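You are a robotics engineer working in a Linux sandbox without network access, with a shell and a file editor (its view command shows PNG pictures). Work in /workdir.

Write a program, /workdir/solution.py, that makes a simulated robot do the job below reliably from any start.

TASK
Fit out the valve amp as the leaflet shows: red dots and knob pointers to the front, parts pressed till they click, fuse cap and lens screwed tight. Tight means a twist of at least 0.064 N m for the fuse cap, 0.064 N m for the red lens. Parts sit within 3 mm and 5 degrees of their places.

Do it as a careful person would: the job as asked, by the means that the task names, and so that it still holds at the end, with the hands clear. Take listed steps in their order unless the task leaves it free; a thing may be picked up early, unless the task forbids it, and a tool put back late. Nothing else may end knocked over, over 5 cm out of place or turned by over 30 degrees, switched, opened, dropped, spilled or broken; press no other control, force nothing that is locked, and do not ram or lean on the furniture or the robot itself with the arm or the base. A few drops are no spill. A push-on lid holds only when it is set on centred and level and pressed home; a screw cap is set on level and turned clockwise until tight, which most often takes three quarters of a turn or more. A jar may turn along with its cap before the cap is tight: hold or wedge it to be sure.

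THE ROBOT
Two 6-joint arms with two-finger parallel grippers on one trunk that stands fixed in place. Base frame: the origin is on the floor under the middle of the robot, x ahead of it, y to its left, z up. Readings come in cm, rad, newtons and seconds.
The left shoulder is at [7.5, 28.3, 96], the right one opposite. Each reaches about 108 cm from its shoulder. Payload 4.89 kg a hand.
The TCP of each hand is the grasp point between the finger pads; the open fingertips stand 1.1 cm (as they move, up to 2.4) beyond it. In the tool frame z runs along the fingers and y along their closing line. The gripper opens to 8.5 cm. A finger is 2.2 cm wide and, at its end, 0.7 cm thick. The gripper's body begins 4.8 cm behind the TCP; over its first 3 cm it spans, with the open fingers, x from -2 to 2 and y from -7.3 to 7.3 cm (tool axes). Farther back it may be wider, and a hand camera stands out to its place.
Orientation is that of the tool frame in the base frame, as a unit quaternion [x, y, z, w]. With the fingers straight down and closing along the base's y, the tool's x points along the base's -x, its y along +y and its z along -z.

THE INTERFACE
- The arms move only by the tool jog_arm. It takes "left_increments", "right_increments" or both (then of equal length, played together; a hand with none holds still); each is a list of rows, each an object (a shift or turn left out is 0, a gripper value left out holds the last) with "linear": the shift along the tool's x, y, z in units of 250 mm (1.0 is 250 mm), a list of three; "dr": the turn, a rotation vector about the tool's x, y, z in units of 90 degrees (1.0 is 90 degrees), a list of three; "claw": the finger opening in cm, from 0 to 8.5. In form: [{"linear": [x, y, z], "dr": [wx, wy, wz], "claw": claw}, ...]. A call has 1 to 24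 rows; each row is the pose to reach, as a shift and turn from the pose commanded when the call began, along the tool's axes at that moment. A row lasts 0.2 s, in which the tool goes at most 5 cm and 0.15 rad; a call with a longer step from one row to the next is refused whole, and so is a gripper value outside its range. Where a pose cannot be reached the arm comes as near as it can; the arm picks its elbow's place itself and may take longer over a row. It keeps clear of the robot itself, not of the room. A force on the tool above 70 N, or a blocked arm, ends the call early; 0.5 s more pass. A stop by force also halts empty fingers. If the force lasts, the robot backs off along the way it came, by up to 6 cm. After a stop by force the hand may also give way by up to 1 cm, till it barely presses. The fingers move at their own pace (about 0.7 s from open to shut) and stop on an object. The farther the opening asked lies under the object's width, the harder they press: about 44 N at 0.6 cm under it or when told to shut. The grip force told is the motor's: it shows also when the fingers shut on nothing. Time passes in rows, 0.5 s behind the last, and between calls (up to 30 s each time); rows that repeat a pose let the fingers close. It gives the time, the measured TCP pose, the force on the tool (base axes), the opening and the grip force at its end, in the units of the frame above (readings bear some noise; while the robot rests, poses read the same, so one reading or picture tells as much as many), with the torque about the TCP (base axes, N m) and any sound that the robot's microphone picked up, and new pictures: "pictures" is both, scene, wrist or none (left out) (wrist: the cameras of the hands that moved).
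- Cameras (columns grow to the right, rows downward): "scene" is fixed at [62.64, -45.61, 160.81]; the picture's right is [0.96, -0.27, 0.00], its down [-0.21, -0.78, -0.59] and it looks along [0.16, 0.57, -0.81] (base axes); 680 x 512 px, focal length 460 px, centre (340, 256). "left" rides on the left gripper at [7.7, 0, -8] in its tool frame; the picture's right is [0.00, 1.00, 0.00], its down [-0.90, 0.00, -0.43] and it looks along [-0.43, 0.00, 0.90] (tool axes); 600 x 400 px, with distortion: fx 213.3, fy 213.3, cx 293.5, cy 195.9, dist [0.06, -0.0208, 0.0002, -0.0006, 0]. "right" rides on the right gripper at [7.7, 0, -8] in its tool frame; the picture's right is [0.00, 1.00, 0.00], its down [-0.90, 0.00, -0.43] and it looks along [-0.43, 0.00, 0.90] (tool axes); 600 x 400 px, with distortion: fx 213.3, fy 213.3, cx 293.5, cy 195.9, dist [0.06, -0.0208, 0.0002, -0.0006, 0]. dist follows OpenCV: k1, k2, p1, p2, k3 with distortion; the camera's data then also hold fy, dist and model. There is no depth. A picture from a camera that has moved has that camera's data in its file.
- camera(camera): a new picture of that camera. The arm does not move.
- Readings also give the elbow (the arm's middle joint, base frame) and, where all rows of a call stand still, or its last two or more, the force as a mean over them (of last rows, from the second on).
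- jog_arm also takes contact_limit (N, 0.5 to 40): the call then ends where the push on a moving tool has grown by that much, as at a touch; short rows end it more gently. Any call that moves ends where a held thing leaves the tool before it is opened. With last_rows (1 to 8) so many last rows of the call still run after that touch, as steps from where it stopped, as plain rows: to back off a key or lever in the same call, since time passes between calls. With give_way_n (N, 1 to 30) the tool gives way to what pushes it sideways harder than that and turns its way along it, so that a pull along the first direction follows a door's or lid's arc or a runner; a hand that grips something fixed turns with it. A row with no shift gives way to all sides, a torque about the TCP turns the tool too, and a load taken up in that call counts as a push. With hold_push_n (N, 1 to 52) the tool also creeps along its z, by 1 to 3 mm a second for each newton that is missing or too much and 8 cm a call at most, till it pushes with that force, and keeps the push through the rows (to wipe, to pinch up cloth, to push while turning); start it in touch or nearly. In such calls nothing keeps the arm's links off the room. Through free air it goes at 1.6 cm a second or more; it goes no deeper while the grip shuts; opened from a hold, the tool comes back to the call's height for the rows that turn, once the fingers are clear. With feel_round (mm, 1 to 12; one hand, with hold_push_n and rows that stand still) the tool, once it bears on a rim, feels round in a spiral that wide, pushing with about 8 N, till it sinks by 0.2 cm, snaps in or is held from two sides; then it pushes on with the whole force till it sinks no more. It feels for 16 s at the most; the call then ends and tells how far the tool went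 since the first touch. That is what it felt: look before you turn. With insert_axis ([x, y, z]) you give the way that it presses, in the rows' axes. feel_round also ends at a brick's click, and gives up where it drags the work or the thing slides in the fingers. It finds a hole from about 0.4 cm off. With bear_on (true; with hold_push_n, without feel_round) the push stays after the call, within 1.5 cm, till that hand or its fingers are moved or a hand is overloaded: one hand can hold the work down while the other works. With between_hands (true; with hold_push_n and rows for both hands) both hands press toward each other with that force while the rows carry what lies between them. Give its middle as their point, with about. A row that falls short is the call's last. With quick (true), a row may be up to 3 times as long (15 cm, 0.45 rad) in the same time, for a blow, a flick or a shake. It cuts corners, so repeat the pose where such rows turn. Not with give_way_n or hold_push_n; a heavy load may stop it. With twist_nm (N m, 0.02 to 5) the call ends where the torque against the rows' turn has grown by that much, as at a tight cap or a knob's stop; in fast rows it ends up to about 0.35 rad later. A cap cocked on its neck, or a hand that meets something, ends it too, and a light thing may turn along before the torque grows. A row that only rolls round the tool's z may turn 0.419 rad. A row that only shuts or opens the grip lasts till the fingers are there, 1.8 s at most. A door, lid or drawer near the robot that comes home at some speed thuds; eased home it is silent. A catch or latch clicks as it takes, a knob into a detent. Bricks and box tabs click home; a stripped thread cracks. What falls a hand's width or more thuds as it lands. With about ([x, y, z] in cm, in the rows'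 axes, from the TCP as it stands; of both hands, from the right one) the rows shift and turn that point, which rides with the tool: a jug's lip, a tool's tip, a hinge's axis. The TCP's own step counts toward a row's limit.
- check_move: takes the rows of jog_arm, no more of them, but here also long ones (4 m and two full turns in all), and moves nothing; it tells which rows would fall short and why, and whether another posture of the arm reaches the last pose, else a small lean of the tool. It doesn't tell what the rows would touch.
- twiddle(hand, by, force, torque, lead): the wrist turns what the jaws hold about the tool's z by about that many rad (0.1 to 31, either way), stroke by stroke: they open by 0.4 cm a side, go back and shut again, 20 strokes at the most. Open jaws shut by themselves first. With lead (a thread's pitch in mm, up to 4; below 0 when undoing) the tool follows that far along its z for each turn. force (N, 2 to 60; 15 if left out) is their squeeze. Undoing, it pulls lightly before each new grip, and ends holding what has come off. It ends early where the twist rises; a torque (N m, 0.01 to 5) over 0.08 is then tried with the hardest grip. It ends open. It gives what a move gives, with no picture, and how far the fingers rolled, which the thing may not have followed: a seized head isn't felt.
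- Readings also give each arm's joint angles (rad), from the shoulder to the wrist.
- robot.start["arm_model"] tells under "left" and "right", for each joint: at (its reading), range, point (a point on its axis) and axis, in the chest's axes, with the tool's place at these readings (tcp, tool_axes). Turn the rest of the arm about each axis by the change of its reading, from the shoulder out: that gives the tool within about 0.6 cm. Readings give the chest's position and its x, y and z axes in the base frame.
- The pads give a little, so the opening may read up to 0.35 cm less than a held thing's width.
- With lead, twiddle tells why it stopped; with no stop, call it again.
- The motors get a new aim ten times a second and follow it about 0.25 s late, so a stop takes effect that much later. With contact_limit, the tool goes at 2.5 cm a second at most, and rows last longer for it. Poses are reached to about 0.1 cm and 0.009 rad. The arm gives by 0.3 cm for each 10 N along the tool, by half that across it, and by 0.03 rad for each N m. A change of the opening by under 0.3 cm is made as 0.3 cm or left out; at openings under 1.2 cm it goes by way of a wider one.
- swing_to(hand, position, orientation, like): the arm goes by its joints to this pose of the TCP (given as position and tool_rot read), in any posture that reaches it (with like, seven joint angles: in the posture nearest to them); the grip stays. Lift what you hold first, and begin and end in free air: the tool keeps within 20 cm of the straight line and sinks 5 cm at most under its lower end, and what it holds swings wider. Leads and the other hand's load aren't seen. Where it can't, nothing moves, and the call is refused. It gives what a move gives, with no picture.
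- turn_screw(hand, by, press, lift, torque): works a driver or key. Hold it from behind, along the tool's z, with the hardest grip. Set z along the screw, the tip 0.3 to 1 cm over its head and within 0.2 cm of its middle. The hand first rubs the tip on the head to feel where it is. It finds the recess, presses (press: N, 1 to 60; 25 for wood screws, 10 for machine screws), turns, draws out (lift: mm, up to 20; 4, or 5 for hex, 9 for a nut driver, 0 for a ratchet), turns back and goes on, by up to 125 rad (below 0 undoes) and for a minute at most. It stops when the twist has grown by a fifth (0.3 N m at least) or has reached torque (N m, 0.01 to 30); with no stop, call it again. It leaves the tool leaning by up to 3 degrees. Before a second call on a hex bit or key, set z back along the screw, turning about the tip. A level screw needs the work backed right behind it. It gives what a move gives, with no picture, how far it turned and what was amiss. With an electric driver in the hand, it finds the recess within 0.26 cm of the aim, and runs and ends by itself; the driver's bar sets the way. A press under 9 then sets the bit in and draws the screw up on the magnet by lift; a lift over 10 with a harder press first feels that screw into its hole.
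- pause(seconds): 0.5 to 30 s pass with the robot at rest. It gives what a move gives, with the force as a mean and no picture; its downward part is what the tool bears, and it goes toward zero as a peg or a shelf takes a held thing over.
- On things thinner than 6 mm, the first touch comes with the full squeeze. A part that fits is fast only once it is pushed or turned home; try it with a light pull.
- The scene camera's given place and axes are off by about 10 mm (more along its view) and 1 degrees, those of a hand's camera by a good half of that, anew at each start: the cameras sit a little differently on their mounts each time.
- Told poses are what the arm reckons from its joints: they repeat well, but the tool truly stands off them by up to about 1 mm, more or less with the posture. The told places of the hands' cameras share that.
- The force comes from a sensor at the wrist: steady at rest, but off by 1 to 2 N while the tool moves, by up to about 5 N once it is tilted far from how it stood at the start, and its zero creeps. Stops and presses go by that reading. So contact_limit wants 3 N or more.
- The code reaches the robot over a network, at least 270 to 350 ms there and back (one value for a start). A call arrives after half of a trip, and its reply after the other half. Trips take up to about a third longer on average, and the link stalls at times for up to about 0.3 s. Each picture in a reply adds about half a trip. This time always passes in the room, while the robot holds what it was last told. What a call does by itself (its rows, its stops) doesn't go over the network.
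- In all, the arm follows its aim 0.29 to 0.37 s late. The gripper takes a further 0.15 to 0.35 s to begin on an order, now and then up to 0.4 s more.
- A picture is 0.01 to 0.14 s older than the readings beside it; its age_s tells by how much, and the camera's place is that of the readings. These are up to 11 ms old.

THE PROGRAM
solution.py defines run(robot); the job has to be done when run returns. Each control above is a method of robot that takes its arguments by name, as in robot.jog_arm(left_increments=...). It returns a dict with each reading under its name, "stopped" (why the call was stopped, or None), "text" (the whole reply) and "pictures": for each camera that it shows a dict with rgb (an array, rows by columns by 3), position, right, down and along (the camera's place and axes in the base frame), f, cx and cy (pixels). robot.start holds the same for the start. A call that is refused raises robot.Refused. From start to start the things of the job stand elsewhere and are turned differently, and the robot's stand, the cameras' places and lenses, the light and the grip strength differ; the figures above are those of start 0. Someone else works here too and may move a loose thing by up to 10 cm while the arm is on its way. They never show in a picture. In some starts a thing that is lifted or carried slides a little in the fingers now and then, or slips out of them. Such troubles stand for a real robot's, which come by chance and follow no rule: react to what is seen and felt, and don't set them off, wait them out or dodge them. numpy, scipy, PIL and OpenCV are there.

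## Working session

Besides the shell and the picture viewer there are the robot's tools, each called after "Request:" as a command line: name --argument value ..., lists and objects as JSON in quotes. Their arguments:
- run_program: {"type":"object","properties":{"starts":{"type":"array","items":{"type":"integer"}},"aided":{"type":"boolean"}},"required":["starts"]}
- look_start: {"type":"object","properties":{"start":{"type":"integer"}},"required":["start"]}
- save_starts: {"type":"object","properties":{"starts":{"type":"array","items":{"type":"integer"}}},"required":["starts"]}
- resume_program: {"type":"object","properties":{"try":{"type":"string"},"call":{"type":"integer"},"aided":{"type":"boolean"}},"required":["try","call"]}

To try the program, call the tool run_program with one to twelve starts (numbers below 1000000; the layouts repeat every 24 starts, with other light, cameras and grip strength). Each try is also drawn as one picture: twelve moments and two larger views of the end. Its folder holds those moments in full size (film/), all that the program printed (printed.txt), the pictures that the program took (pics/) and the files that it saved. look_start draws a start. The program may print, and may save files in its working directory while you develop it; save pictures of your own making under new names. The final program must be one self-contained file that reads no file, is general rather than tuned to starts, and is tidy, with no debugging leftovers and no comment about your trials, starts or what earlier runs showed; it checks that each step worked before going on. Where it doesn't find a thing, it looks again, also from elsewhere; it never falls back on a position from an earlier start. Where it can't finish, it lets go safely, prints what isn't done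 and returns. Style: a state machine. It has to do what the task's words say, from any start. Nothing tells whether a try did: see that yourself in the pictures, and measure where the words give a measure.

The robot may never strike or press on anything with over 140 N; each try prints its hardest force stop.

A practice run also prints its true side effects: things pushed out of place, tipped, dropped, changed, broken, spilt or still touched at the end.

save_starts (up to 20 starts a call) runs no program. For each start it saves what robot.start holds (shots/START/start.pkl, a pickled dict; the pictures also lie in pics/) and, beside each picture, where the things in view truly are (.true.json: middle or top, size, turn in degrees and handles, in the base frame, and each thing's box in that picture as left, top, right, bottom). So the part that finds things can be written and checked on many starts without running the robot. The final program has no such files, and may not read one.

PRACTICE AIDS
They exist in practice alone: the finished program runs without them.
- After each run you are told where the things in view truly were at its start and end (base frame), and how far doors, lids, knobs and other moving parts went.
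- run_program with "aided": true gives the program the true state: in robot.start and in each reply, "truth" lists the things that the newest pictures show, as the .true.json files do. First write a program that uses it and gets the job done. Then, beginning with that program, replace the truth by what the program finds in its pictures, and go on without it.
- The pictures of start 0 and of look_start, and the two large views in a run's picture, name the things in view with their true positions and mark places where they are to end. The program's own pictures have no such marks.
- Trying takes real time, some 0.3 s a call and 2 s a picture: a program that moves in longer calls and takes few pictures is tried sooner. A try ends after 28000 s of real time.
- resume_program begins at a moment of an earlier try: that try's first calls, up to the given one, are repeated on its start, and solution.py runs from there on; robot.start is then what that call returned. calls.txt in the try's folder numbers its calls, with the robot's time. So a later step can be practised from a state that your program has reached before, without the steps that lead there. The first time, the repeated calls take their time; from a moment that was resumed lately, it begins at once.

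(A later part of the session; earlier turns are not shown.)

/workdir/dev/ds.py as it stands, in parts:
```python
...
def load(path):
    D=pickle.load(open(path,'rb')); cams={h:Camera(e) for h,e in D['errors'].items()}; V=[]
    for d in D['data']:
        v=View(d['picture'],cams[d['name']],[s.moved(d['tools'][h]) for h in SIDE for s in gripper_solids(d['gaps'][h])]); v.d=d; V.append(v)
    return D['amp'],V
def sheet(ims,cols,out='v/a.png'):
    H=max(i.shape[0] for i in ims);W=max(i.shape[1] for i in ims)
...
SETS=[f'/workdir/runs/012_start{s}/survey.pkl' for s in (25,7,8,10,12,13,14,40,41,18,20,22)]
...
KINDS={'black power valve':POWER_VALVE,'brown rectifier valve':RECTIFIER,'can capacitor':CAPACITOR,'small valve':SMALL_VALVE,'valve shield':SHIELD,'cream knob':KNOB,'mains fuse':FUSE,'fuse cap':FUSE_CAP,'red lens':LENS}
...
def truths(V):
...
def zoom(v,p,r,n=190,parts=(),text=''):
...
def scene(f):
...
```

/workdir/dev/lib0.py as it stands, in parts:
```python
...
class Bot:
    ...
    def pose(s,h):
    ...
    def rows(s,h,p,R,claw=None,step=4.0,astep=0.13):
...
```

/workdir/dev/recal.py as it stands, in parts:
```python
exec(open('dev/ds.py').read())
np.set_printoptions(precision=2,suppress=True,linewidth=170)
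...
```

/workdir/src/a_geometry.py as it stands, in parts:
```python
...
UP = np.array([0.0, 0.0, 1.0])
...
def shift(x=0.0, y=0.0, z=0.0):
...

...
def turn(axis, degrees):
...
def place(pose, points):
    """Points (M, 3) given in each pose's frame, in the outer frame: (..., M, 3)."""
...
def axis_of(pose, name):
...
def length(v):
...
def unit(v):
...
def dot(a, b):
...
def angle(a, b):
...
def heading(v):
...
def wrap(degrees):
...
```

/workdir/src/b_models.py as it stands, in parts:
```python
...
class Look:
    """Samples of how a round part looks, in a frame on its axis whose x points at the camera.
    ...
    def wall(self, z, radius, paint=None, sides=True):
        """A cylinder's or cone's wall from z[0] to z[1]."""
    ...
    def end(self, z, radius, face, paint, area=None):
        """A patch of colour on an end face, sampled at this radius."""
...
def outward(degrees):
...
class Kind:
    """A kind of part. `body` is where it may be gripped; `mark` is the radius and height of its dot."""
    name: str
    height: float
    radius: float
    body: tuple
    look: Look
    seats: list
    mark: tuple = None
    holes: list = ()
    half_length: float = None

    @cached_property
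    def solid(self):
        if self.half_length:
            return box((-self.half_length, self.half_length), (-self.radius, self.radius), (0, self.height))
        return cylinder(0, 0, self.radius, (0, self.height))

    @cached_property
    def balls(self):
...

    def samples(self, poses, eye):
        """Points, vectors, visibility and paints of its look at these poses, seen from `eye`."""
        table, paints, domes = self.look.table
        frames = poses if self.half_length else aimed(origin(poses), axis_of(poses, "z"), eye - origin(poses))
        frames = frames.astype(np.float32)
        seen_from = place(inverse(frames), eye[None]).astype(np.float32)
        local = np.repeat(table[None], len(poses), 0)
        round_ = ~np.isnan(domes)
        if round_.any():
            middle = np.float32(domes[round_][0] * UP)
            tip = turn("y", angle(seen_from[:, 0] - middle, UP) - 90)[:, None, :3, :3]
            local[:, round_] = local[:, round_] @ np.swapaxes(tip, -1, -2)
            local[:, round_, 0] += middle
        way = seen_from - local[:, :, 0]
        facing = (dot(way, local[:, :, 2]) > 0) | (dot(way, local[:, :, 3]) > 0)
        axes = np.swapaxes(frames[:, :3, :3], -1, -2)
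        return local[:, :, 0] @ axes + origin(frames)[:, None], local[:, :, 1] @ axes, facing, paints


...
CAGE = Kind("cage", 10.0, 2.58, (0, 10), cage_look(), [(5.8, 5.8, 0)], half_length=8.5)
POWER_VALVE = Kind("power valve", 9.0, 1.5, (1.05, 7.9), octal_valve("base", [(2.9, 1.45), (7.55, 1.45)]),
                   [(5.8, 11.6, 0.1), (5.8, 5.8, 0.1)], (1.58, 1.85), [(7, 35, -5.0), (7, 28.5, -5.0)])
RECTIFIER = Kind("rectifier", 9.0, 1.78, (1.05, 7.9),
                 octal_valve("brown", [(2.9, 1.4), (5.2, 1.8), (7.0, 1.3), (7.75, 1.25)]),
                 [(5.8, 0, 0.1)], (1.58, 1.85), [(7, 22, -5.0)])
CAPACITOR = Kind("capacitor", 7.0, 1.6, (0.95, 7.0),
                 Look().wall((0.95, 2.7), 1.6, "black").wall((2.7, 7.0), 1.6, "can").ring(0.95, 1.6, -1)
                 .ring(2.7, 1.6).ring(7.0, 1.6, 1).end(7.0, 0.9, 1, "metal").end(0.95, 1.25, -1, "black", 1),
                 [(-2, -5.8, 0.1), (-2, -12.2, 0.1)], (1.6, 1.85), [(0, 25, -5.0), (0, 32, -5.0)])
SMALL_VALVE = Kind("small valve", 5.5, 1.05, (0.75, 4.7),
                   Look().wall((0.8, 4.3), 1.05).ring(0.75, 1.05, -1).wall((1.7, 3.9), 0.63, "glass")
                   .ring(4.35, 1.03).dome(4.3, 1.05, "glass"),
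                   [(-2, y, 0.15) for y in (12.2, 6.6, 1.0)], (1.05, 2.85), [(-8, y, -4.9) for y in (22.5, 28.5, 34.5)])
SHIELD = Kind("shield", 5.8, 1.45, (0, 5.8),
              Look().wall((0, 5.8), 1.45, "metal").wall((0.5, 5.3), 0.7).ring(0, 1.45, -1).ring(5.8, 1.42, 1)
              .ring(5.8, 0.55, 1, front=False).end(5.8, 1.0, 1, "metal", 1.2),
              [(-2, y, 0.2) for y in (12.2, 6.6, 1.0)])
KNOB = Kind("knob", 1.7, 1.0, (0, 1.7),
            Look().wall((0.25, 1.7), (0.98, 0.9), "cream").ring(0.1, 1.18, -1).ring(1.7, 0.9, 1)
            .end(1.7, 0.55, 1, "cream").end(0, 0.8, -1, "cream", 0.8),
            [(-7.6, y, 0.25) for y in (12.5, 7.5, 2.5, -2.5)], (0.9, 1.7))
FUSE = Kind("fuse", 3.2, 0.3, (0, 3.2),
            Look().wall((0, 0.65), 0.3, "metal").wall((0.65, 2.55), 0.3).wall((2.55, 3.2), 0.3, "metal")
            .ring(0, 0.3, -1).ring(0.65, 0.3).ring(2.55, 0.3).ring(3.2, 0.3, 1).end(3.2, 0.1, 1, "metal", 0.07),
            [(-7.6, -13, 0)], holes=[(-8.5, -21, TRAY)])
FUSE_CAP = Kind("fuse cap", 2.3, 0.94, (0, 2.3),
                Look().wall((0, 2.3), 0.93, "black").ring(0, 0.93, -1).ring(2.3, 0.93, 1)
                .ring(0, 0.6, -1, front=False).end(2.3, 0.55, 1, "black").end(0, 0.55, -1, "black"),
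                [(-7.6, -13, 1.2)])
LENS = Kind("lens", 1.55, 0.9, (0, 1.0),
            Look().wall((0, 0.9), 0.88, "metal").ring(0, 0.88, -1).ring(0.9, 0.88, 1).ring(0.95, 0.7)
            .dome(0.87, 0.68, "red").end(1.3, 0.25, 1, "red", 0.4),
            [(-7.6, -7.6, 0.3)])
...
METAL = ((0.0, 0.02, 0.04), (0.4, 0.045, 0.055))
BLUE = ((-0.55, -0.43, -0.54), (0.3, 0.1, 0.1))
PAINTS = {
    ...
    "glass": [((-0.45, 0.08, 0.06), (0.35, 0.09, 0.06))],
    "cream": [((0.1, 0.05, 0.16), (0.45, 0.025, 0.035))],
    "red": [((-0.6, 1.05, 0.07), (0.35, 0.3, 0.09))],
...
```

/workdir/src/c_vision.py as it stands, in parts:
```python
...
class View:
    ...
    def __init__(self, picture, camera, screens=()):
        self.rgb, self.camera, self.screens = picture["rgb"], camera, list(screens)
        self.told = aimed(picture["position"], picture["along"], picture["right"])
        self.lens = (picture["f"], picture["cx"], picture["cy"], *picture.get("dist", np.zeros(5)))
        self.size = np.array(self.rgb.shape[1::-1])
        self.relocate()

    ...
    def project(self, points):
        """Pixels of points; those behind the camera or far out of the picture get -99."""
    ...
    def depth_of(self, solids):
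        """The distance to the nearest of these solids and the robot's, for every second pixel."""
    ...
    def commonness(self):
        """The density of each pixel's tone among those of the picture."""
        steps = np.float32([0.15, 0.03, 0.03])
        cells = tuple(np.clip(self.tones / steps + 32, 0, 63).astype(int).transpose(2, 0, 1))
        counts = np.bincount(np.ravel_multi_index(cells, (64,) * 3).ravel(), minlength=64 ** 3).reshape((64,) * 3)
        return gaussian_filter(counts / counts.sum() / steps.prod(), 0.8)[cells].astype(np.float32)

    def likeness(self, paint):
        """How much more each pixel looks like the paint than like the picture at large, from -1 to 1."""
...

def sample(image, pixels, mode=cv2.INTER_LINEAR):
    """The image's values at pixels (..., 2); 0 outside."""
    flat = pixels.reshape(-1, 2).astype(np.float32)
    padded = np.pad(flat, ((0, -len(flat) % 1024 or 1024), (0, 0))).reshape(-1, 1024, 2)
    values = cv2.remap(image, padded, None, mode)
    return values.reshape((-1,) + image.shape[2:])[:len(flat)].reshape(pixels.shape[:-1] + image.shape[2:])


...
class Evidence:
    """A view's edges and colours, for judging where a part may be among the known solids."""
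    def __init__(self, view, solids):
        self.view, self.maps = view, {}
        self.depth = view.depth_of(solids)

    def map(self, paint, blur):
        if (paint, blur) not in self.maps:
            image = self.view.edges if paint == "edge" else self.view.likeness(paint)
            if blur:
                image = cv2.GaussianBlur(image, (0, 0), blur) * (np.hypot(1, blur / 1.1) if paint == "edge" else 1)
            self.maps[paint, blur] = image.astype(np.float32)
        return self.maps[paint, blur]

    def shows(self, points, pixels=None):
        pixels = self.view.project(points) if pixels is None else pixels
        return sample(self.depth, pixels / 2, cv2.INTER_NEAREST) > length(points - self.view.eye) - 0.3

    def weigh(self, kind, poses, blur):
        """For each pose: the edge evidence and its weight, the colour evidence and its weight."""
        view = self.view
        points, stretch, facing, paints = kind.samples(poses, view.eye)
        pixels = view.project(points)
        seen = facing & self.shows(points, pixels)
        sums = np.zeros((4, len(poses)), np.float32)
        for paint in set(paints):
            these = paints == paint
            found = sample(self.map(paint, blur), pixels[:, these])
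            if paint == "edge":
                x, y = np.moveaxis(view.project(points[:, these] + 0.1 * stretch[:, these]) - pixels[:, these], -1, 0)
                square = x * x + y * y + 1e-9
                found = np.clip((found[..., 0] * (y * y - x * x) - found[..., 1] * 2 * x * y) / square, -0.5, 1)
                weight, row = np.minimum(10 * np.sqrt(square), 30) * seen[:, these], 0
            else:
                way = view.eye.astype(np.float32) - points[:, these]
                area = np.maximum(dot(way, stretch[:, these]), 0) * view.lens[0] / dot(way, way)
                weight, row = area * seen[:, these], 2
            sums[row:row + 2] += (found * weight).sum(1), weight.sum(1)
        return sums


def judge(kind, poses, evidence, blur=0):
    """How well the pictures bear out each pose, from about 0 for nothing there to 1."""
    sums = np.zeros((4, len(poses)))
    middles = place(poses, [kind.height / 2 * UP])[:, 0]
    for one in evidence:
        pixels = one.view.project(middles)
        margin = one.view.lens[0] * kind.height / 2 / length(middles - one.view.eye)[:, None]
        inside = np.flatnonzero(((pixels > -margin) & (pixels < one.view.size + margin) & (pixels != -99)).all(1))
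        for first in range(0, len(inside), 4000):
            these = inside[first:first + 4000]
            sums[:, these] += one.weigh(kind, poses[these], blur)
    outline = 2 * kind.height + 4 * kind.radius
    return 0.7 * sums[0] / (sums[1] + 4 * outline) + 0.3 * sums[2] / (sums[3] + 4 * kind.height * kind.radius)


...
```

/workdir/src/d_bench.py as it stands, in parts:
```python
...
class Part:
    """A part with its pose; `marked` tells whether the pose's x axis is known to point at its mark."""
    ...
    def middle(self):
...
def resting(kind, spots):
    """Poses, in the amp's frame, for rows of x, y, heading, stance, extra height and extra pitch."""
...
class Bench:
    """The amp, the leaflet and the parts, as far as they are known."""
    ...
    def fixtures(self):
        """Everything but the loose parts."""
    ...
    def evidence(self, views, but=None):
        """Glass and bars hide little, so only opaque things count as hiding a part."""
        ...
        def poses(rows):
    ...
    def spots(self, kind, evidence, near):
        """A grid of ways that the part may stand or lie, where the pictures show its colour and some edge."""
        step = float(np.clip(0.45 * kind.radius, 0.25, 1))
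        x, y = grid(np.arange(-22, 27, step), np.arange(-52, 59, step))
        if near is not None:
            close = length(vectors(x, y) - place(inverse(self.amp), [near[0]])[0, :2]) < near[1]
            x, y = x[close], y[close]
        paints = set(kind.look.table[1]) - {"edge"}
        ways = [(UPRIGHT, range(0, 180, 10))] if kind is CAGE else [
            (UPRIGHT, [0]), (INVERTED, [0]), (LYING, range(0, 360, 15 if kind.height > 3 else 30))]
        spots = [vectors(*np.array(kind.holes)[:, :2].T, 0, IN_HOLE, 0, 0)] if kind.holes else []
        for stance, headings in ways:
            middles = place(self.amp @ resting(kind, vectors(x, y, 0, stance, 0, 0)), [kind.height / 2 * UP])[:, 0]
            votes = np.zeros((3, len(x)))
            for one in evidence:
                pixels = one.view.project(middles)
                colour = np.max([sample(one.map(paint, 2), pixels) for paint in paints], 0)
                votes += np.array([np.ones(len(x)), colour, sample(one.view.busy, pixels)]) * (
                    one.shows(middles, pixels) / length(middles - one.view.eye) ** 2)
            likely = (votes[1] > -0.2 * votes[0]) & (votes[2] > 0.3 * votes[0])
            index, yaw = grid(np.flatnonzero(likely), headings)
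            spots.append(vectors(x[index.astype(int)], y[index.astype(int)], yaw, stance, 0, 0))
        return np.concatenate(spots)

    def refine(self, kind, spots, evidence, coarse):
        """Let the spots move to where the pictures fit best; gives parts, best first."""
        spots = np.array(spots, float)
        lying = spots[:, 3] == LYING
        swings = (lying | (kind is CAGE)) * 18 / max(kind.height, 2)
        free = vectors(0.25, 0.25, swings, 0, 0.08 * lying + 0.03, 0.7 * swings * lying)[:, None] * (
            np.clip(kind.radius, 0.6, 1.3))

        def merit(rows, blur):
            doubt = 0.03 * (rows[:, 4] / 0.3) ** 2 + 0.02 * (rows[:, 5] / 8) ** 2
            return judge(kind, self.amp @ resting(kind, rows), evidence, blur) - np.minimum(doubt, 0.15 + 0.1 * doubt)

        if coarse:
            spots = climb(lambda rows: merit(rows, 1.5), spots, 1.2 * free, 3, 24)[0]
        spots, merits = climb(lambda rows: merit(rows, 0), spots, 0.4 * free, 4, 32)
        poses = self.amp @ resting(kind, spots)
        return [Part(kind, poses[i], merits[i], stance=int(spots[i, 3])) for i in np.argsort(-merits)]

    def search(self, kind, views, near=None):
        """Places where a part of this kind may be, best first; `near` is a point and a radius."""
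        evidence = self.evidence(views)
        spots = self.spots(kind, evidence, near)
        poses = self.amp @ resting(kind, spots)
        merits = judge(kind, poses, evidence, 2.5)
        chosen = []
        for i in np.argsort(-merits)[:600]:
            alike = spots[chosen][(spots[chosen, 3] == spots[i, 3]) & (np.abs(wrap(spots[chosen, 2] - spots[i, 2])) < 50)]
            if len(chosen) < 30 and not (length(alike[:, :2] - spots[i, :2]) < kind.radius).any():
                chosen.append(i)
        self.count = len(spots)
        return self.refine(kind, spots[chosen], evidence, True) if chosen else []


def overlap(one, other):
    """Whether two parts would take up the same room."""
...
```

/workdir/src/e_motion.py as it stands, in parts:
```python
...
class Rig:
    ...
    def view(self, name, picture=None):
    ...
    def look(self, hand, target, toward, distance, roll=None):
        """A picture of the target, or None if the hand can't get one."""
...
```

View /workdir/v/a.png

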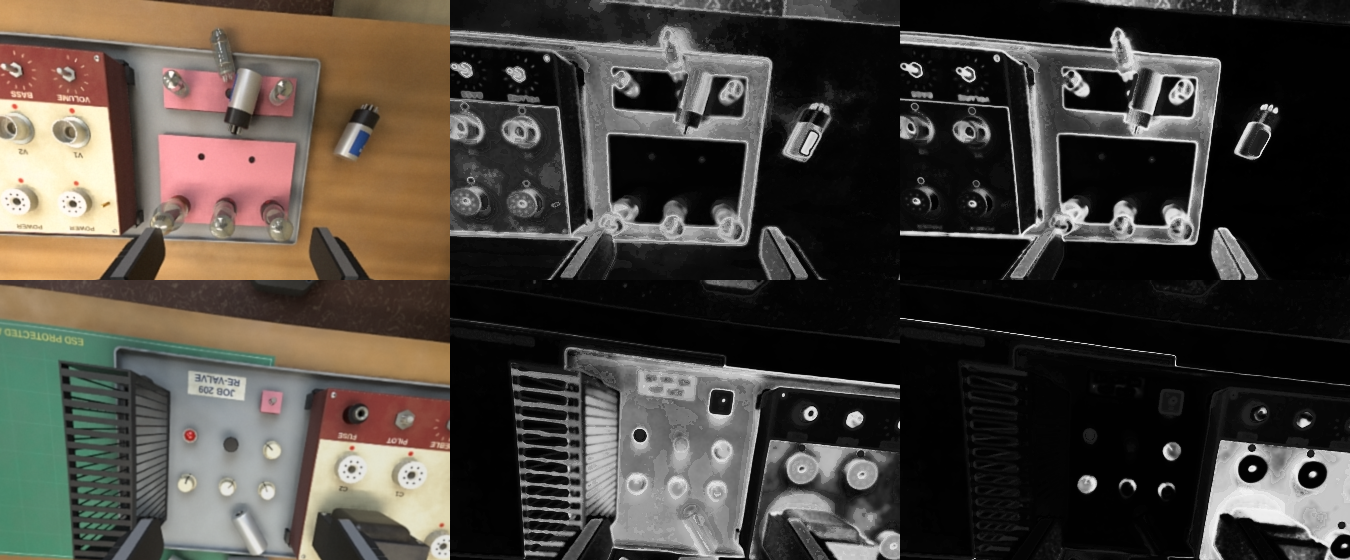

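```bash
cd /workdir && python - <<'E'
s=open('src/b_models.py').read()
s=s.replace("BLUE = ((-0.55, -0.43, -0.54), (0.3, 0.1, 0.1))","BLUE = ((-0.55, -0.47, -0.54), (0.35, 0.2, 0.13))")
s=s.replace('"cream": [((0.1, 0.05, 0.16), (0.45, 0.025, 0.035))],','"cream": [((0.05, 0.05, 0.16), (0.45, 0.025, 0.035)), ((0.55, 0.02, 0.07), (0.15, 0.03, 0.05))],')
s=s.replace("def samples(self, poses, eye):","def samples(self, poses, eye, stride=1):")
s=s.replace("table, paints, domes = self.look.table","table, paints, domes = (column[::stride] for column in self.look.table)")
open('src/b_models.py','w').write(s)
s=open('src/c_vision.py').read()
s=s.replace("""        counts = np.bincount(np.ravel_multi_index(cells, (64,) * 3).ravel(), minlength=64 ** 3).reshape((64,) * 3)
""","""        counted = np.ravel_multi_index(cells, (64,) * 3)[::2, ::2][self.depth_of([]) > 100]
        counts = np.bincount(counted, minlength=64 ** 3).reshape((64,) * 3)
""")
s=s.replace("""        self.view, self.maps = view, {}
        self.depth = view.depth_of(solids)

    def map(self, paint, blur):
        if (paint, blur) not in self.maps:
            image = self.view.edges if paint == "edge" else self.view.likeness(paint)
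            if blur:
                image = cv2.GaussianBlur(image, (0, 0), blur) * (np.hypot(1, blur / 1.1) if paint == "edge" else 1)
            self.maps[paint, blur] = image.astype(np.float32)
        return self.maps[paint, blur]
""","""        self.view, self.depth = view, view.depth_of(solids)
""")
s=s.replace("""

def sample(image""","""
    def map(self, paint, blur):
        if (paint, blur) not in self.maps:
            if blur:
                gain = np.hypot(1, blur / 1.1) if paint == "edge" else 1
                image = gain * cv2.GaussianBlur(self.map(paint, 0), (0, 0), blur)
            else:
                image = self.edges if paint == "edge" else self.likeness(paint)
            self.maps[paint, blur] = image.astype(np.float32)
        return self.maps[paint, blur]


def sample(image""")
s=s.replace("self.size = np.array(self.rgb.shape[1::-1])","self.size, self.maps = np.array(self.rgb.shape[1::-1]), {}")
s=s.replace("self.map(paint, blur), pixels[:, these]","view.map(paint, blur), pixels[:, these]")
s=s.replace("def weigh(self, kind, poses, blur):","def weigh(self, kind, poses, blur, stride):").replace("kind.samples(poses, view.eye)","kind.samples(poses, view.eye, stride)")
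s=s.replace("def judge(kind, poses, evidence, blur=0):","def judge(kind, poses, evidence, blur=0, stride=1):").replace("one.weigh(kind, poses[these], blur)","stride * one.weigh(kind, poses[these], blur, stride)")
open('src/c_vision.py','w').write(s)
s=open('src/d_bench.py').read()
s=s.replace("sample(one.map(paint, 2), pixels)","sample(one.view.map(paint, 1.5), pixels)")
s=s.replace("likely = (votes[1] > -0.2 * votes[0]) & (votes[2] > 0.3 * votes[0])","likely = (votes[1] > -0.15 * votes[0]) & (votes[2] > 0.3 * votes[0])")
s=s.replace("""        poses = self.amp @ resting(kind, spots)
        merits = judge(kind, poses, evidence, 2.5)
""","""        self.count = len(spots)
        spots = spots[np.argsort(-judge(kind, self.amp @ resting(kind, spots), evidence, 2.5, 5))[:3000]]
        merits = judge(kind, self.amp @ resting(kind, spots), evidence, 2.5)
""").replace("        self.count = len(spots)\n        return","        return")
open('src/d_bench.py','w').write(s)
E
cat > dev/det.py <<'E'
exec(open('dev/ds.py').read())
from multiprocessing import Pool
def job(f):
    g,V=scene(f); S=[v for v in V if 'target' not in v.d]; b=Bench(); b.amp=g.amp; b.leaflet=g.leaflet; rows=[]
    for kind in (CAGE,RECTIFIER,POWER_VALVE,CAPACITOR,KNOB,LENS,FUSE_CAP,SHIELD,SMALL_VALVE,FUSE):
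        t=time.time(); R=b.search(kind,S); out=[]
        for p in R:
            if not any(overlap(p,q) for q in out+b.loose): out.append(p)
        G=[q for q in g.loose if q.kind is kind]
        for p in out:
            q=min(G,key=lambda q:length(p.middle-q.middle)); p.err=length(p.middle-q.middle); p.ang=angle(axis_of(p.pose,'z'),axis_of(q.pose,'z'))
            p.ok=p.err<.6 and (p.ang<20 or (kind is FUSE and p.ang>160))
        rows.append((kind.name,b.count,time.time()-t,[(p.pose,p.merit,p.stance,p.err,p.ang,p.ok) for p in out]))
        b.loose+=G
    return f,rows
with Pool(2) as p: R=dict(p.map(job,SETS,1))
pickle.dump(R,open('/tmp/det.pkl','wb'))
for k in range(10):
    X=[r[k] for r in R.values()]; n=len([x for x in KINDS.values() if x.name==X[0][0]][0].seats)
    print('%-11s n=%d %.1fs'%(X[0][0],np.mean([x[1] for x in X]),np.mean([x[2] for x in X])),' '.join('%d:%.2f/%.2f'%(sum(c[5] for c in x[3])-n,min([c[1] for c in x[3] if c[5]],default=0),max([c[1] for c in x[3] if not c[5]],default=0)) for x in X).replace('0.','.').replace('0:',''))
E
time OMP_NUM_THREADS=1 python dev/det.py
```

```text
cage        n=2281 2.0s .51/.00 .50/-.01 .50/-.12 .49/-.09 .45/-.02 .49/.01 .51/-.07 .45/-.02 .53/-.02 .51/-.08 .48/-.00 .51/-.01
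rectifier   n=10688 2.0s .42/.10 .41/.16 .39/.15 .35/.18 .30/.12 .39/.15 .38/.17 .39/.16 .41/.11 .39/.12 .40/.11 .37/.15
power valve n=14497 1.9s .43/.16 .41/.18 .38/.17 .41/.20 .37/.17 .40/.20 .39/.20 .40/.20 .40/.15 .40/.17 .40/.11 .37/.20
capacitor   n=42777 2.9s .30/.13 .33/.13 .33/.11 .31/.16 .32/.19 .34/.18 -1:.38/.25 .31/.23 .33/.11 .36/.18 .32/.15 .28/.18
knob        n=24114 1.4s .40/.26 .43/.30 .44/.28 .45/.24 .43/.25 .40/.26 .44/.27 .47/.32 .47/.27 .43/.26 .42/.26 .41/.26
lens        n=65199 2.5s .41/.29 .44/.32 .38/.36 .37/.34 .39/.31 .38/.30 .41/.34 .40/.33 .37/.21 .39/.34 .41/.26 .42/.34
fuse cap    n=6167 0.9s .54/.00 .56/.21 .55/.31 .55/.00 .55/.00 .54/.22 .55/.33 .48/.25 .54/.00 .57/.38 .56/.00 -1:.00/.51
shield      n=37905 2.1s .30/.26 -1:.35/.41 -1:.35/.34 .37/.27 .32/.32 .38/.25 .33/.26 .36/.32 .33/.25 -1:.34/.39 -1:.37/.37 .29/.27
small valve n=23360 1.7s -1:.31/.26 -1:.31/.33 .26/.28 .29/.22 .28/.29 .31/.24 .26/.26 .33/.26 .31/.25 .25/.26 .25/.21 .24/.22
fuse        n=301019 6.7s -1:.00/.33 -1:.00/.39 -1:.00/.37 -1:.00/.34 -1:.00/.33 -1:.00/.41 -1:.00/.37 -1:.00/.42 -1:.00/.39 -1:.00/.40 -1:.00/.32 -1:.00/.35
real	2m32.630s
user	4m46.803s
sys	0m3.200s
```

```bash
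cd /workdir && cat > dev/showdet.py <<'E'
exec(open('dev/ds.py').read())
R=pickle.load(open('/tmp/det.pkl','rb')); ims=[]
K={k.name:k for k in KINDS.values()}
for a in sys.argv[1:]:
    i,name=a.split(':'); f=SETS[int(i)]; g,V=scene(f); S=[v for v in V if 'target' not in v.d]; kind=K[name.replace('_',' ')]
    row=[r for r in R[f] if r[0]==kind.name][0][3]
    bad=max([c for c in row if not c[5]],key=lambda c:c[1]); p=Part(kind,bad[0])
    miss=[q for q in g.loose if q.kind is kind and not any(c[5] and length(Part(kind,c[0]).middle-q.middle)<.6 for c in row)]
    for q,t in [(p,'%s F %.2f s%d e%.1f'%(i,bad[1],bad[2],bad[3]))]+[(q,'%s miss %.2f'%(i,judge(kind,q.pose[None],g.evidence(S,q))[0])) for q in miss[:1]]:
        W=[v for v in S if Evidence(v,g.fixtures()).shows(q.middle[None]+[0,0,kind.radius])[0]]; W.sort(key=lambda v:length(v.eye-q.middle))
        for v in W[:2]: ims.append(zoom(v,q.middle,max(kind.height*.9,2.5),160,[q],t))
sheet(ims,8)
E
python dev/showdet.py 6:capacitor 11:fuse_cap 1:shield 2:shield 9:shield 10:shield 4:shield 0:small_valve 1:small_valve 2:small_valve 2:lens 0:fuse
```

```text
(no output)
```

View /workdir/v/a.png

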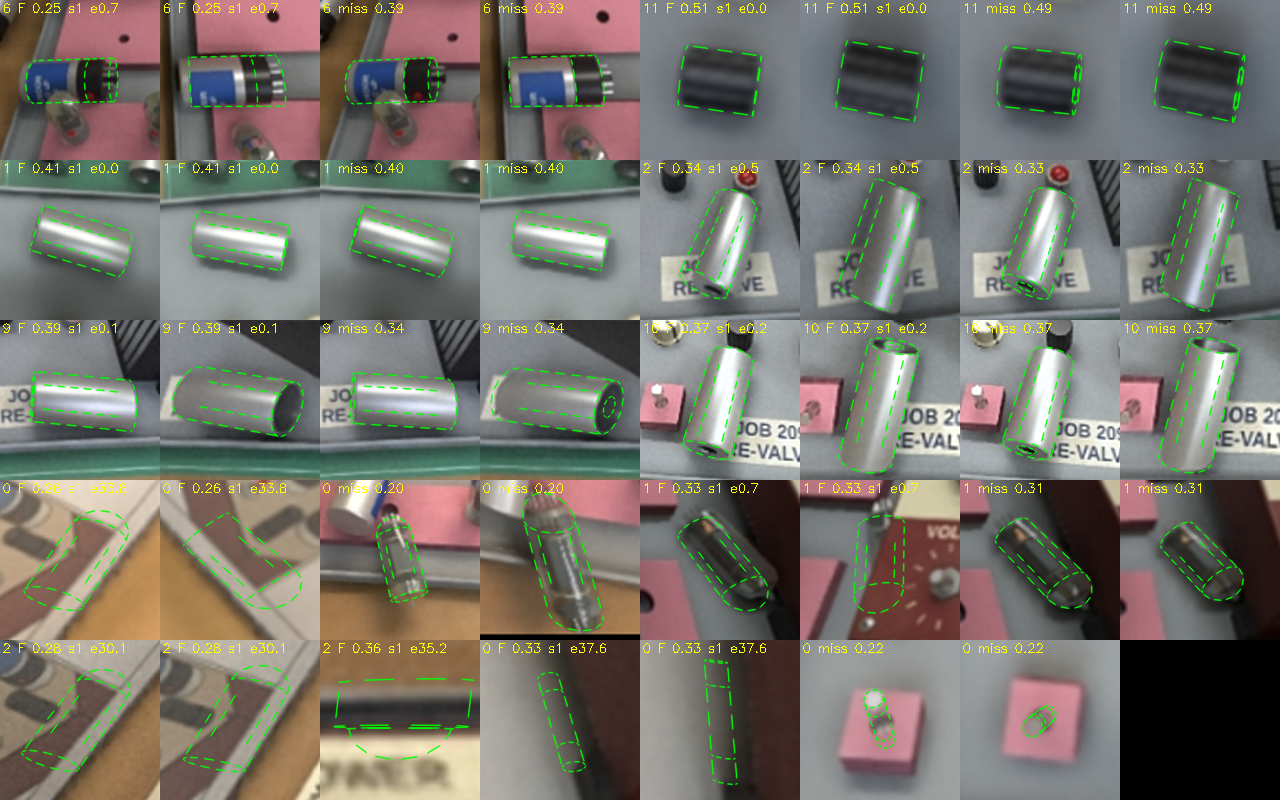

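```bash
cd /workdir && cat > /tmp/v.py <<'E'
exec(open('dev/ds.py').read())
ims=[]
for i,kind,n in ((0,SMALL_VALVE,4),(1,SMALL_VALVE,3),(11,FUSE_CAP,5),(2,SHIELD,2),(9,SHIELD,2),(3,SHIELD,2),(0,FUSE,3),(0,FUSE_CAP,1),(0,LENS,2)):
    g,V=scene(SETS[i]); q=max([q for q in g.loose if q.kind is kind],key=lambda q:q.stance)
    W=[v for v in V if Evidence(v,g.fixtures()).shows(q.middle[None]+[0,0,kind.radius])[0]]; W.sort(key=lambda v:length(v.eye-q.middle))
    for v in W[:n]:
        im=zoom(v,q.middle,max(kind.height*.8,1.8),200,[],'%.0f'%length(v.eye-q.middle)); ims.append((255*(im/255.)**.7).astype(np.uint8))
sheet(ims,6)
E
python /tmp/v.py
```

```text
(no output)
```

View /workdir/v/a.png

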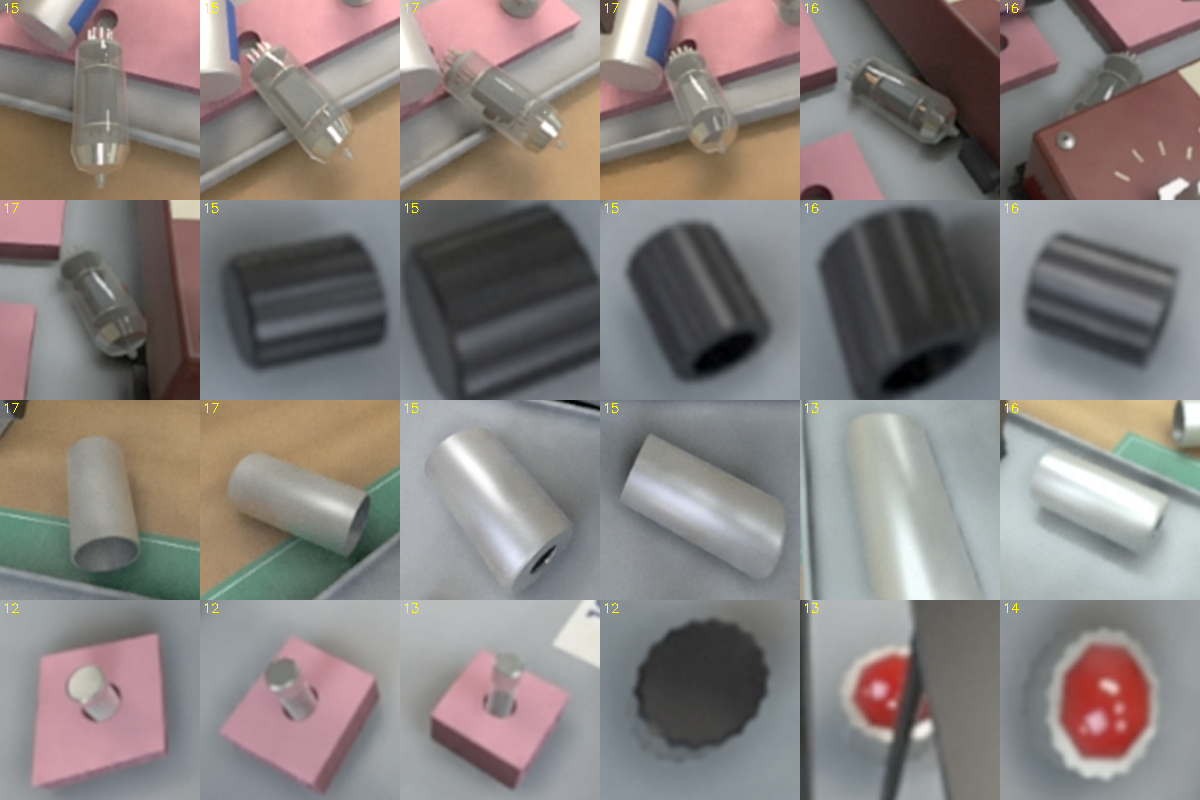

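```bash
cd /workdir
grep -h -n "feel_round\|twiddle" dev/e[3-6].py dev/lib0.py | cut -c1-260; grep -h -i "feel\|snap\|twiddle\|roll" runs/00[789]*/printed.txt | cut -c1-420 | awk 'NR%3==1' | head -14; ls runs | tr '\n' ' '
```

```text
11:        if k==0: push(b,h,[35],feel_round=5)
11:    push(b,h,[40],feel_round=4)
23:        else: push(b,h,[35],feel_round=4)
18:                rep=b.take(robot.twiddle(hand=h,by=1.5 if i==0 else 8,force=15,torque=.1,lead=1.0)); say(b,h,rep,'twiddle'); print(rep['time'],rep[h+'_joint angles'][6]); tr(b,h,name)
push35 [87.2, 8.48, 86.02] F [-3.3, 1.6, 2.4] M [-0.05, 0.07, 0.0] gap 3.52 43.7 ['the left tool went since the first touch: [-0.13, -0.35, -1.02]', 'heard: snap', 'stopped in row 8 (left hand): it sank and bears again, or is held from two sides; the commanded pose is now the measured one']
push20 [87.34, 14.38, 88.83] F [1.3, 2.3, 18.4] M [-0.09, 0.34, 0.04] gap 5.2 44.3 ['heard: snap']
push20 [79.53, 20.66, 84.8] F [-5.9, 0.9, 20.3] M [0.2, 0.12, -0.02] gap 2.04 43.7 ['heard: snap']
push35 [72.61, 20.99, 83.05] F [0.3, -0.4, 1.4] M [0.0, -0.11, 0.02] gap 2.04 43.3 ['the right tool went since the first touch: [-0.13, -0.02, -0.17]', 'heard: snap', 'stopped in row 8 (right hand): it sank and bears again, or is held from two sides; the commanded pose is now the measured one']
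twiddle [74.79, -4.9, 84.19] F [0.6, -0.3, 0.0] M [0.04, 0.08, -0.01] gap 2.88 0.1 ['fingers rolled: 7.994', 'strokes: 4']
002_start1 004_start0 005_start0 006_start0 007_start0 008_start0 009_start0 011_start1 011_start16 011_start17 012_start10 012_start12 012_start13 012_start14 012_start18 012_start20 012_start22 012_start25 012_start40 012_start41 012_start7 012_start8 
```

```bash
cd /workdir && cat > /tmp/v.py <<'E'
import json,glob
from collections import defaultdict
D=defaultdict(list)
for s in range(24):
    seen={}
    for f in glob.glob(f'shots/{s}/pics/*.true.json')+glob.glob(f'shots/{s+24}/pics/*.true.json'):
        j=json.load(open(f)); j=j if isinstance(j,list) else j.get('things',j)
        for t in j: seen[t['name'],tuple(t['centre'])]=t
    for t in seen.values():
        if t['tilt']<20: D[t['name']].append(int(round((t['yaw']+90+180)%360-180)))
for k,v in D.items(): print(k,len(v),sorted(v)[::max(1,len(v)//14)])
E
python /tmp/v.py
```

```text
mains fuse 21 [-45, 0, 0, 0, 0, 0, 0, 0, 0, 0, 0, 0, 0, 0, 0, 0, 0, 0, 0, 0, 0]
black power valve 48 [-75, -30, -30, -30, -30, -30, -30, -30, -20, 25, 25, 25, 25, 25, 25, 25]
brown rectifier valve 24 [-30, 15, 15, 15, 15, 15, 15, 15, 15, 15, 15, 15, 15, 15, 15, 15, 15, 15, 15, 15, 15, 15, 15, 15]
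small valve 70 [-70, -25, -25, -25, -25, 20, 20, 20, 20, 20, 30, 30, 30, 30]
valve shield 7 [0, 0, 0, 0, 0, 0, 177]
cream knob 96 [-85, -40, -40, -40, -40, -15, -15, -15, -15, 30, 30, 30, 50, 50, 50, 50]
fuse cap 8 [0, 0, 0, 0, 0, 0, 0, 0]
can capacitor 5 [-129, 35, 35, 35, 35]
```

```bash
cd /workdir && grep -n -A7 "^def push" dev/lib0.py dev/e*.py | cut -c1-240 | head -12; grep -h -i "twiddle" -A2 runs/009*/printed.txt | cut -c1-330 | head -20; python - <<'E'
import pickle
d=pickle.load(open('shots/0/start.pkl','rb')); print([k for k in d])
E
```

```text
dev/lib0.py:94:def push(b,h,forces,**kw):
dev/lib0.py-95-    R=b.pose(h)[1]; ax=(R.T@[0,0,-1.]).tolist()
dev/lib0.py-96-    if ax[2]<.99: kw['insert_axis']=ax
dev/lib0.py-97-    for f in forces:
dev/lib0.py-98-        rep=jog(b,h,[{}]*8,f'push{f}',hold_push_n=f,**kw)
dev/lib0.py-99-        if rep.get('heard'): break
dev/lib0.py-100-    return rep
twiddle [74.5, -4.45, 84.19] F [0.5, -0.7, -0.2] M [0.11, 0.08, 0.0] gap 2.88 0.0 ['fingers rolled: 1.501', 'strokes: 2']
646.2 1.831
twiddle [74.79, -4.9, 84.19] F [0.6, -0.3, 0.0] M [0.04, 0.08, -0.01] gap 2.88 0.1 ['fingers rolled: 7.994', 'strokes: 4']
685.4 0.401
twiddle [74.72, -4.93, 84.1] F [0.2, -0.4, -0.4] M [0.06, 0.03, -0.02] gap 2.88 0.1 ['fingers rolled: 7.994', 'strokes: 4']
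716.3 2.117
twiddle [74.72, -4.92, 84.09] F [0.8, -1.1, -0.4] M [0.15, 0.13, -0.01] gap 2.84 0.1 ['fingers rolled: 1.379', 'strokes: 3', 'stopped: the twist at the wrist rose to the torque asked for']
740.4 -0.353
open [74.72, -4.91, 84.09] F [0.9, -0.9, -0.5] M [0.13, 0.14, 0.0] gap 2.84 0.0 
['stopped', 'text', 'time', 'left_position', 'left_tool_rot', 'left_wrist_force', 'left_moment', 'left_finger_gap', 'left_grip_force', 'left_joint angles', 'left_elbow', 'right_position', 'right_tool_rot', 'right_wrist_force', 'right_moment', 'right_finger_gap', 'right_grip_force', 'right_joint angles', 'right_elbow', 'chest position', 'chest axes', 'pictures', 'arm_model']
```

```bash
cd /workdir && python - <<'E'
s=open('src/b_models.py').read()
a=s.index("SMALL_VALVE = Kind"); b=s.index("KNOB = Kind")
s=s[:a]+'''SMALL_VALVE = Kind("small valve", 5.5, 1.05, (0.75, 4.3),
                   Look().wall((0.05, 0.7), 0.55).wall((0.8, 4.25), 1.05).wall((4.25, 4.9), (1.05, 0.55))
                   .wall((4.95, 5.5), 0.1).wall((1.6, 3.7), 0.63, "glass").ring(0.75, 1.05, -1).ring(4.25, 1.05)
                   .end(4.9, 0.4, 1, "glass"),
                   [(-2, y, 0.15) for y in (12.2, 6.6, 1.0)], (1.05, 2.85), [(-8, y, -4.9) for y in (22.5, 28.5, 34.5)])
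SHIELD = Kind("shield", 5.8, 1.45, (0, 5.8),
              Look().wall((0, 5.8), 1.45, "metal").wall((1.5, 4.3), 0.6).ring(0, 1.45, -1).ring(5.8, 1.42, 1)
              .ring(5.8, 0.58, 1, front=False).end(5.8, 1.0, 1, "metal", 1.2),
              [(-2, y, 0.2) for y in (12.2, 6.6, 1.0)], bore=(5.8, 0.58))
'''+s[b:]
s=s.replace("(0.9, 1.7))\nFUSE","(0.5, 1.7))\nFUSE")
s=s.replace("[(-7.6, -13, 1.2)])","[(-7.6, -13, 1.2)], bore=(0, 0.6))")
s=s.replace("    half_length: float = None\n","    bore: tuple = None\n    half_length: float = None\n")
s=s.replace('''`body` is where it may be gripped; `mark` is the radius and height of its dot."""''','''It may be gripped between the heights in `body`. `mark` is the radius and height
    of its dot or pointer, `bore` the height and radius of a dark hole that tells its ends apart."""''')
open('src/b_models.py','w').write(s)
s=open('src/c_vision.py').read()
s+='''

def find_mark(kind, pose, evidence):
    """The angle from the pose's x axis to the part's dot or pointer, and how clearly that shows."""
    radius, height = kind.mark
    degrees = np.arange(-180, 180, 2)
    on_top = height == kind.height
    ring = place(pose, radius * outward(degrees) + height * UP)
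    normals = axis_of(pose, "z") if on_top else outward(degrees) @ pose[:3, :3].T
    beside = 20 if on_top else int(np.degrees(0.55 / radius) / 2)
    total, weights = np.zeros(len(degrees)), np.full(len(degrees), 0.15)
    for one in evidence:
        view = one.view
        spread = 0.2 * unit(ring - ring.mean(0)) if on_top else 0.12 * axis_of(pose, "z")
        pixels = view.project(np.array([ring - spread, ring, ring + spread]))
        red, green, _ = (sample(view.rgb.astype(np.float32), pixels).mean(0) / view.camera.grey).T
        signal = gaussian_filter(-0.5 * np.log(green + 0.05) if on_top else red - 1.6 * green, 2, mode="wrap")
        way = view.eye - ring
        weight = np.clip(dot(unit(way), normals) - 0.15, 0, 0.5) * 2 * one.shows(ring) * 15 / length(way)
        total += weight * (signal - np.maximum(np.roll(signal, beside), np.roll(signal, -beside)))
        weights += weight
    profile = total / weights
    peak = np.clip(profile - 0.5 * profile.max(), 0, None) * (np.abs(wrap(degrees - degrees[profile.argmax()])) < 30)
    return heading(peak @ outward(degrees)), profile.max()


def bore_shows(kind, pose, evidence):
    """How much darker than the end face around it the pictures show the place of the part's bore."""
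    height, radius = kind.bore
    rings = place(pose, np.concatenate([r * outward(np.arange(0, 360, 45)) for r in (radius / 2, (radius + kind.radius) / 2)])
                  + height * UP)
    total, weights = 0.0, 0.1
    for one in evidence:
        way = one.view.eye - rings.mean(0)
        weight = max(dot(unit(way), axis_of(pose, "z")) * (1 if height else -1) - 0.3, 0) * 20 / length(way)
        weight *= one.shows(rings).all()
        inner, outer = np.median(sample(one.view.tones, one.view.project(rings))[:, 0].reshape(2, -1), 1)
        total, weights = total + weight * (outer - inner), weights + weight
    return total / weights
'''
open('src/c_vision.py','w').write(s)
E
cat > /tmp/v.py <<'E'
exec(open('dev/ds.py').read())
from collections import defaultdict
from multiprocessing import Pool
def job(f):
    g,V=scene(f); T=truths(V); D=[]
    for p in g.loose:
        W=[v for v in V if length(v.eye-p.middle)<24]; W=sorted(W,key=lambda v:length(v.eye-p.middle))[:3]
        if not W: continue
        ev=g.evidence(W,p)
        if p.kind.mark and not p.stance:
            t=[t for t in T if np.allclose(t['centre'],p.true)][0]
            a,c=find_mark(p.kind,p.pose,ev); e=wrap(heading(axis_of(p.pose@turn('z',a),'x'))-(t['yaw']-90))
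            D.append((p.kind.name,'%d/%.0f'%(round(e),100*c)))
        if p.kind.bore: D.append(('bore '+p.kind.name,'%.0f|%.0f'%tuple(100*bore_shows(p.kind,q,ev) for q in (p.pose,p.pose@shift(z=p.kind.height)@turn('y',180)))))
    return D
D=defaultdict(list)
with Pool(2) as p:
    for r in p.map(job,SETS):
        for k,x in r: D[k].append(x)
for k,x in D.items(): print(k,*x)
E
OMP_NUM_THREADS=1 python /tmp/v.py
```

```text
power valve 1/38 0/26 0/27 1/23 1/44 1/28 1/38 0/20 0/33 0/18 1/34 -1/36 0/46 0/30 0/23 0/13 0/35 0/23 3/39 1/29 1/31 0/14 1/37 0/27
rectifier 1/26 2/19 1/31 1/25 0/24 2/21 2/34 0/14 2/25 0/30 1/23 1/27
small valve -6/36 2/21 1/62 0/55 -1/73 2/60 -72/20 160/0 2/38 -110/22 1/77 7/38 -2/61 0/58 1/34 1/55 1/46 2/32 1/76 -3/40 -4/31 2/23 -1/50 4/31 4/40 -1/73 -3/58 1/43 1/67 1/34 -71/28 4/25 3/57 -1/43
bore shield 0|0 0|-16 0|0 0|35 0|-9 0|0 0|-11 0|-6 0|0 0|0 0|-8 0|0 0|0 80|0 0|-9 0|0 0|39 0|64 0|-13 0|0 0|0 0|0 0|-12 0|0 0|0 0|0 137|0 34|0 0|0 0|0 0|-11 0|0 0|-17 0|0 0|21 57|0
knob -3/47 -4/55 2/57 -1/55 2/40 -2/35 -4/39 2/44 4/43 -3/52 0/55 -1/59 1/35 7/1 -2/36 2/33 3/23 -2/69 -1/42 5/76 -1/54 3/54 3/34 5/60 -1/48 -1/46 1/40 -3/43 -1/47 2/39 -6/41 4/43 0/44 -3/42 3/50 3/29 0/49 -1/52 -1/41 -1/46 0/49 3/38 -4/33 10/59 0/59 -3/47 -3/34 -2/37 2/36
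bore fuse cap 0|7 0|-10 0|6 0|7 0|-8 0|-3 0|-0 0|15 0|7 0|-5 0|-8 113|0
capacitor -8/4 1/20
```

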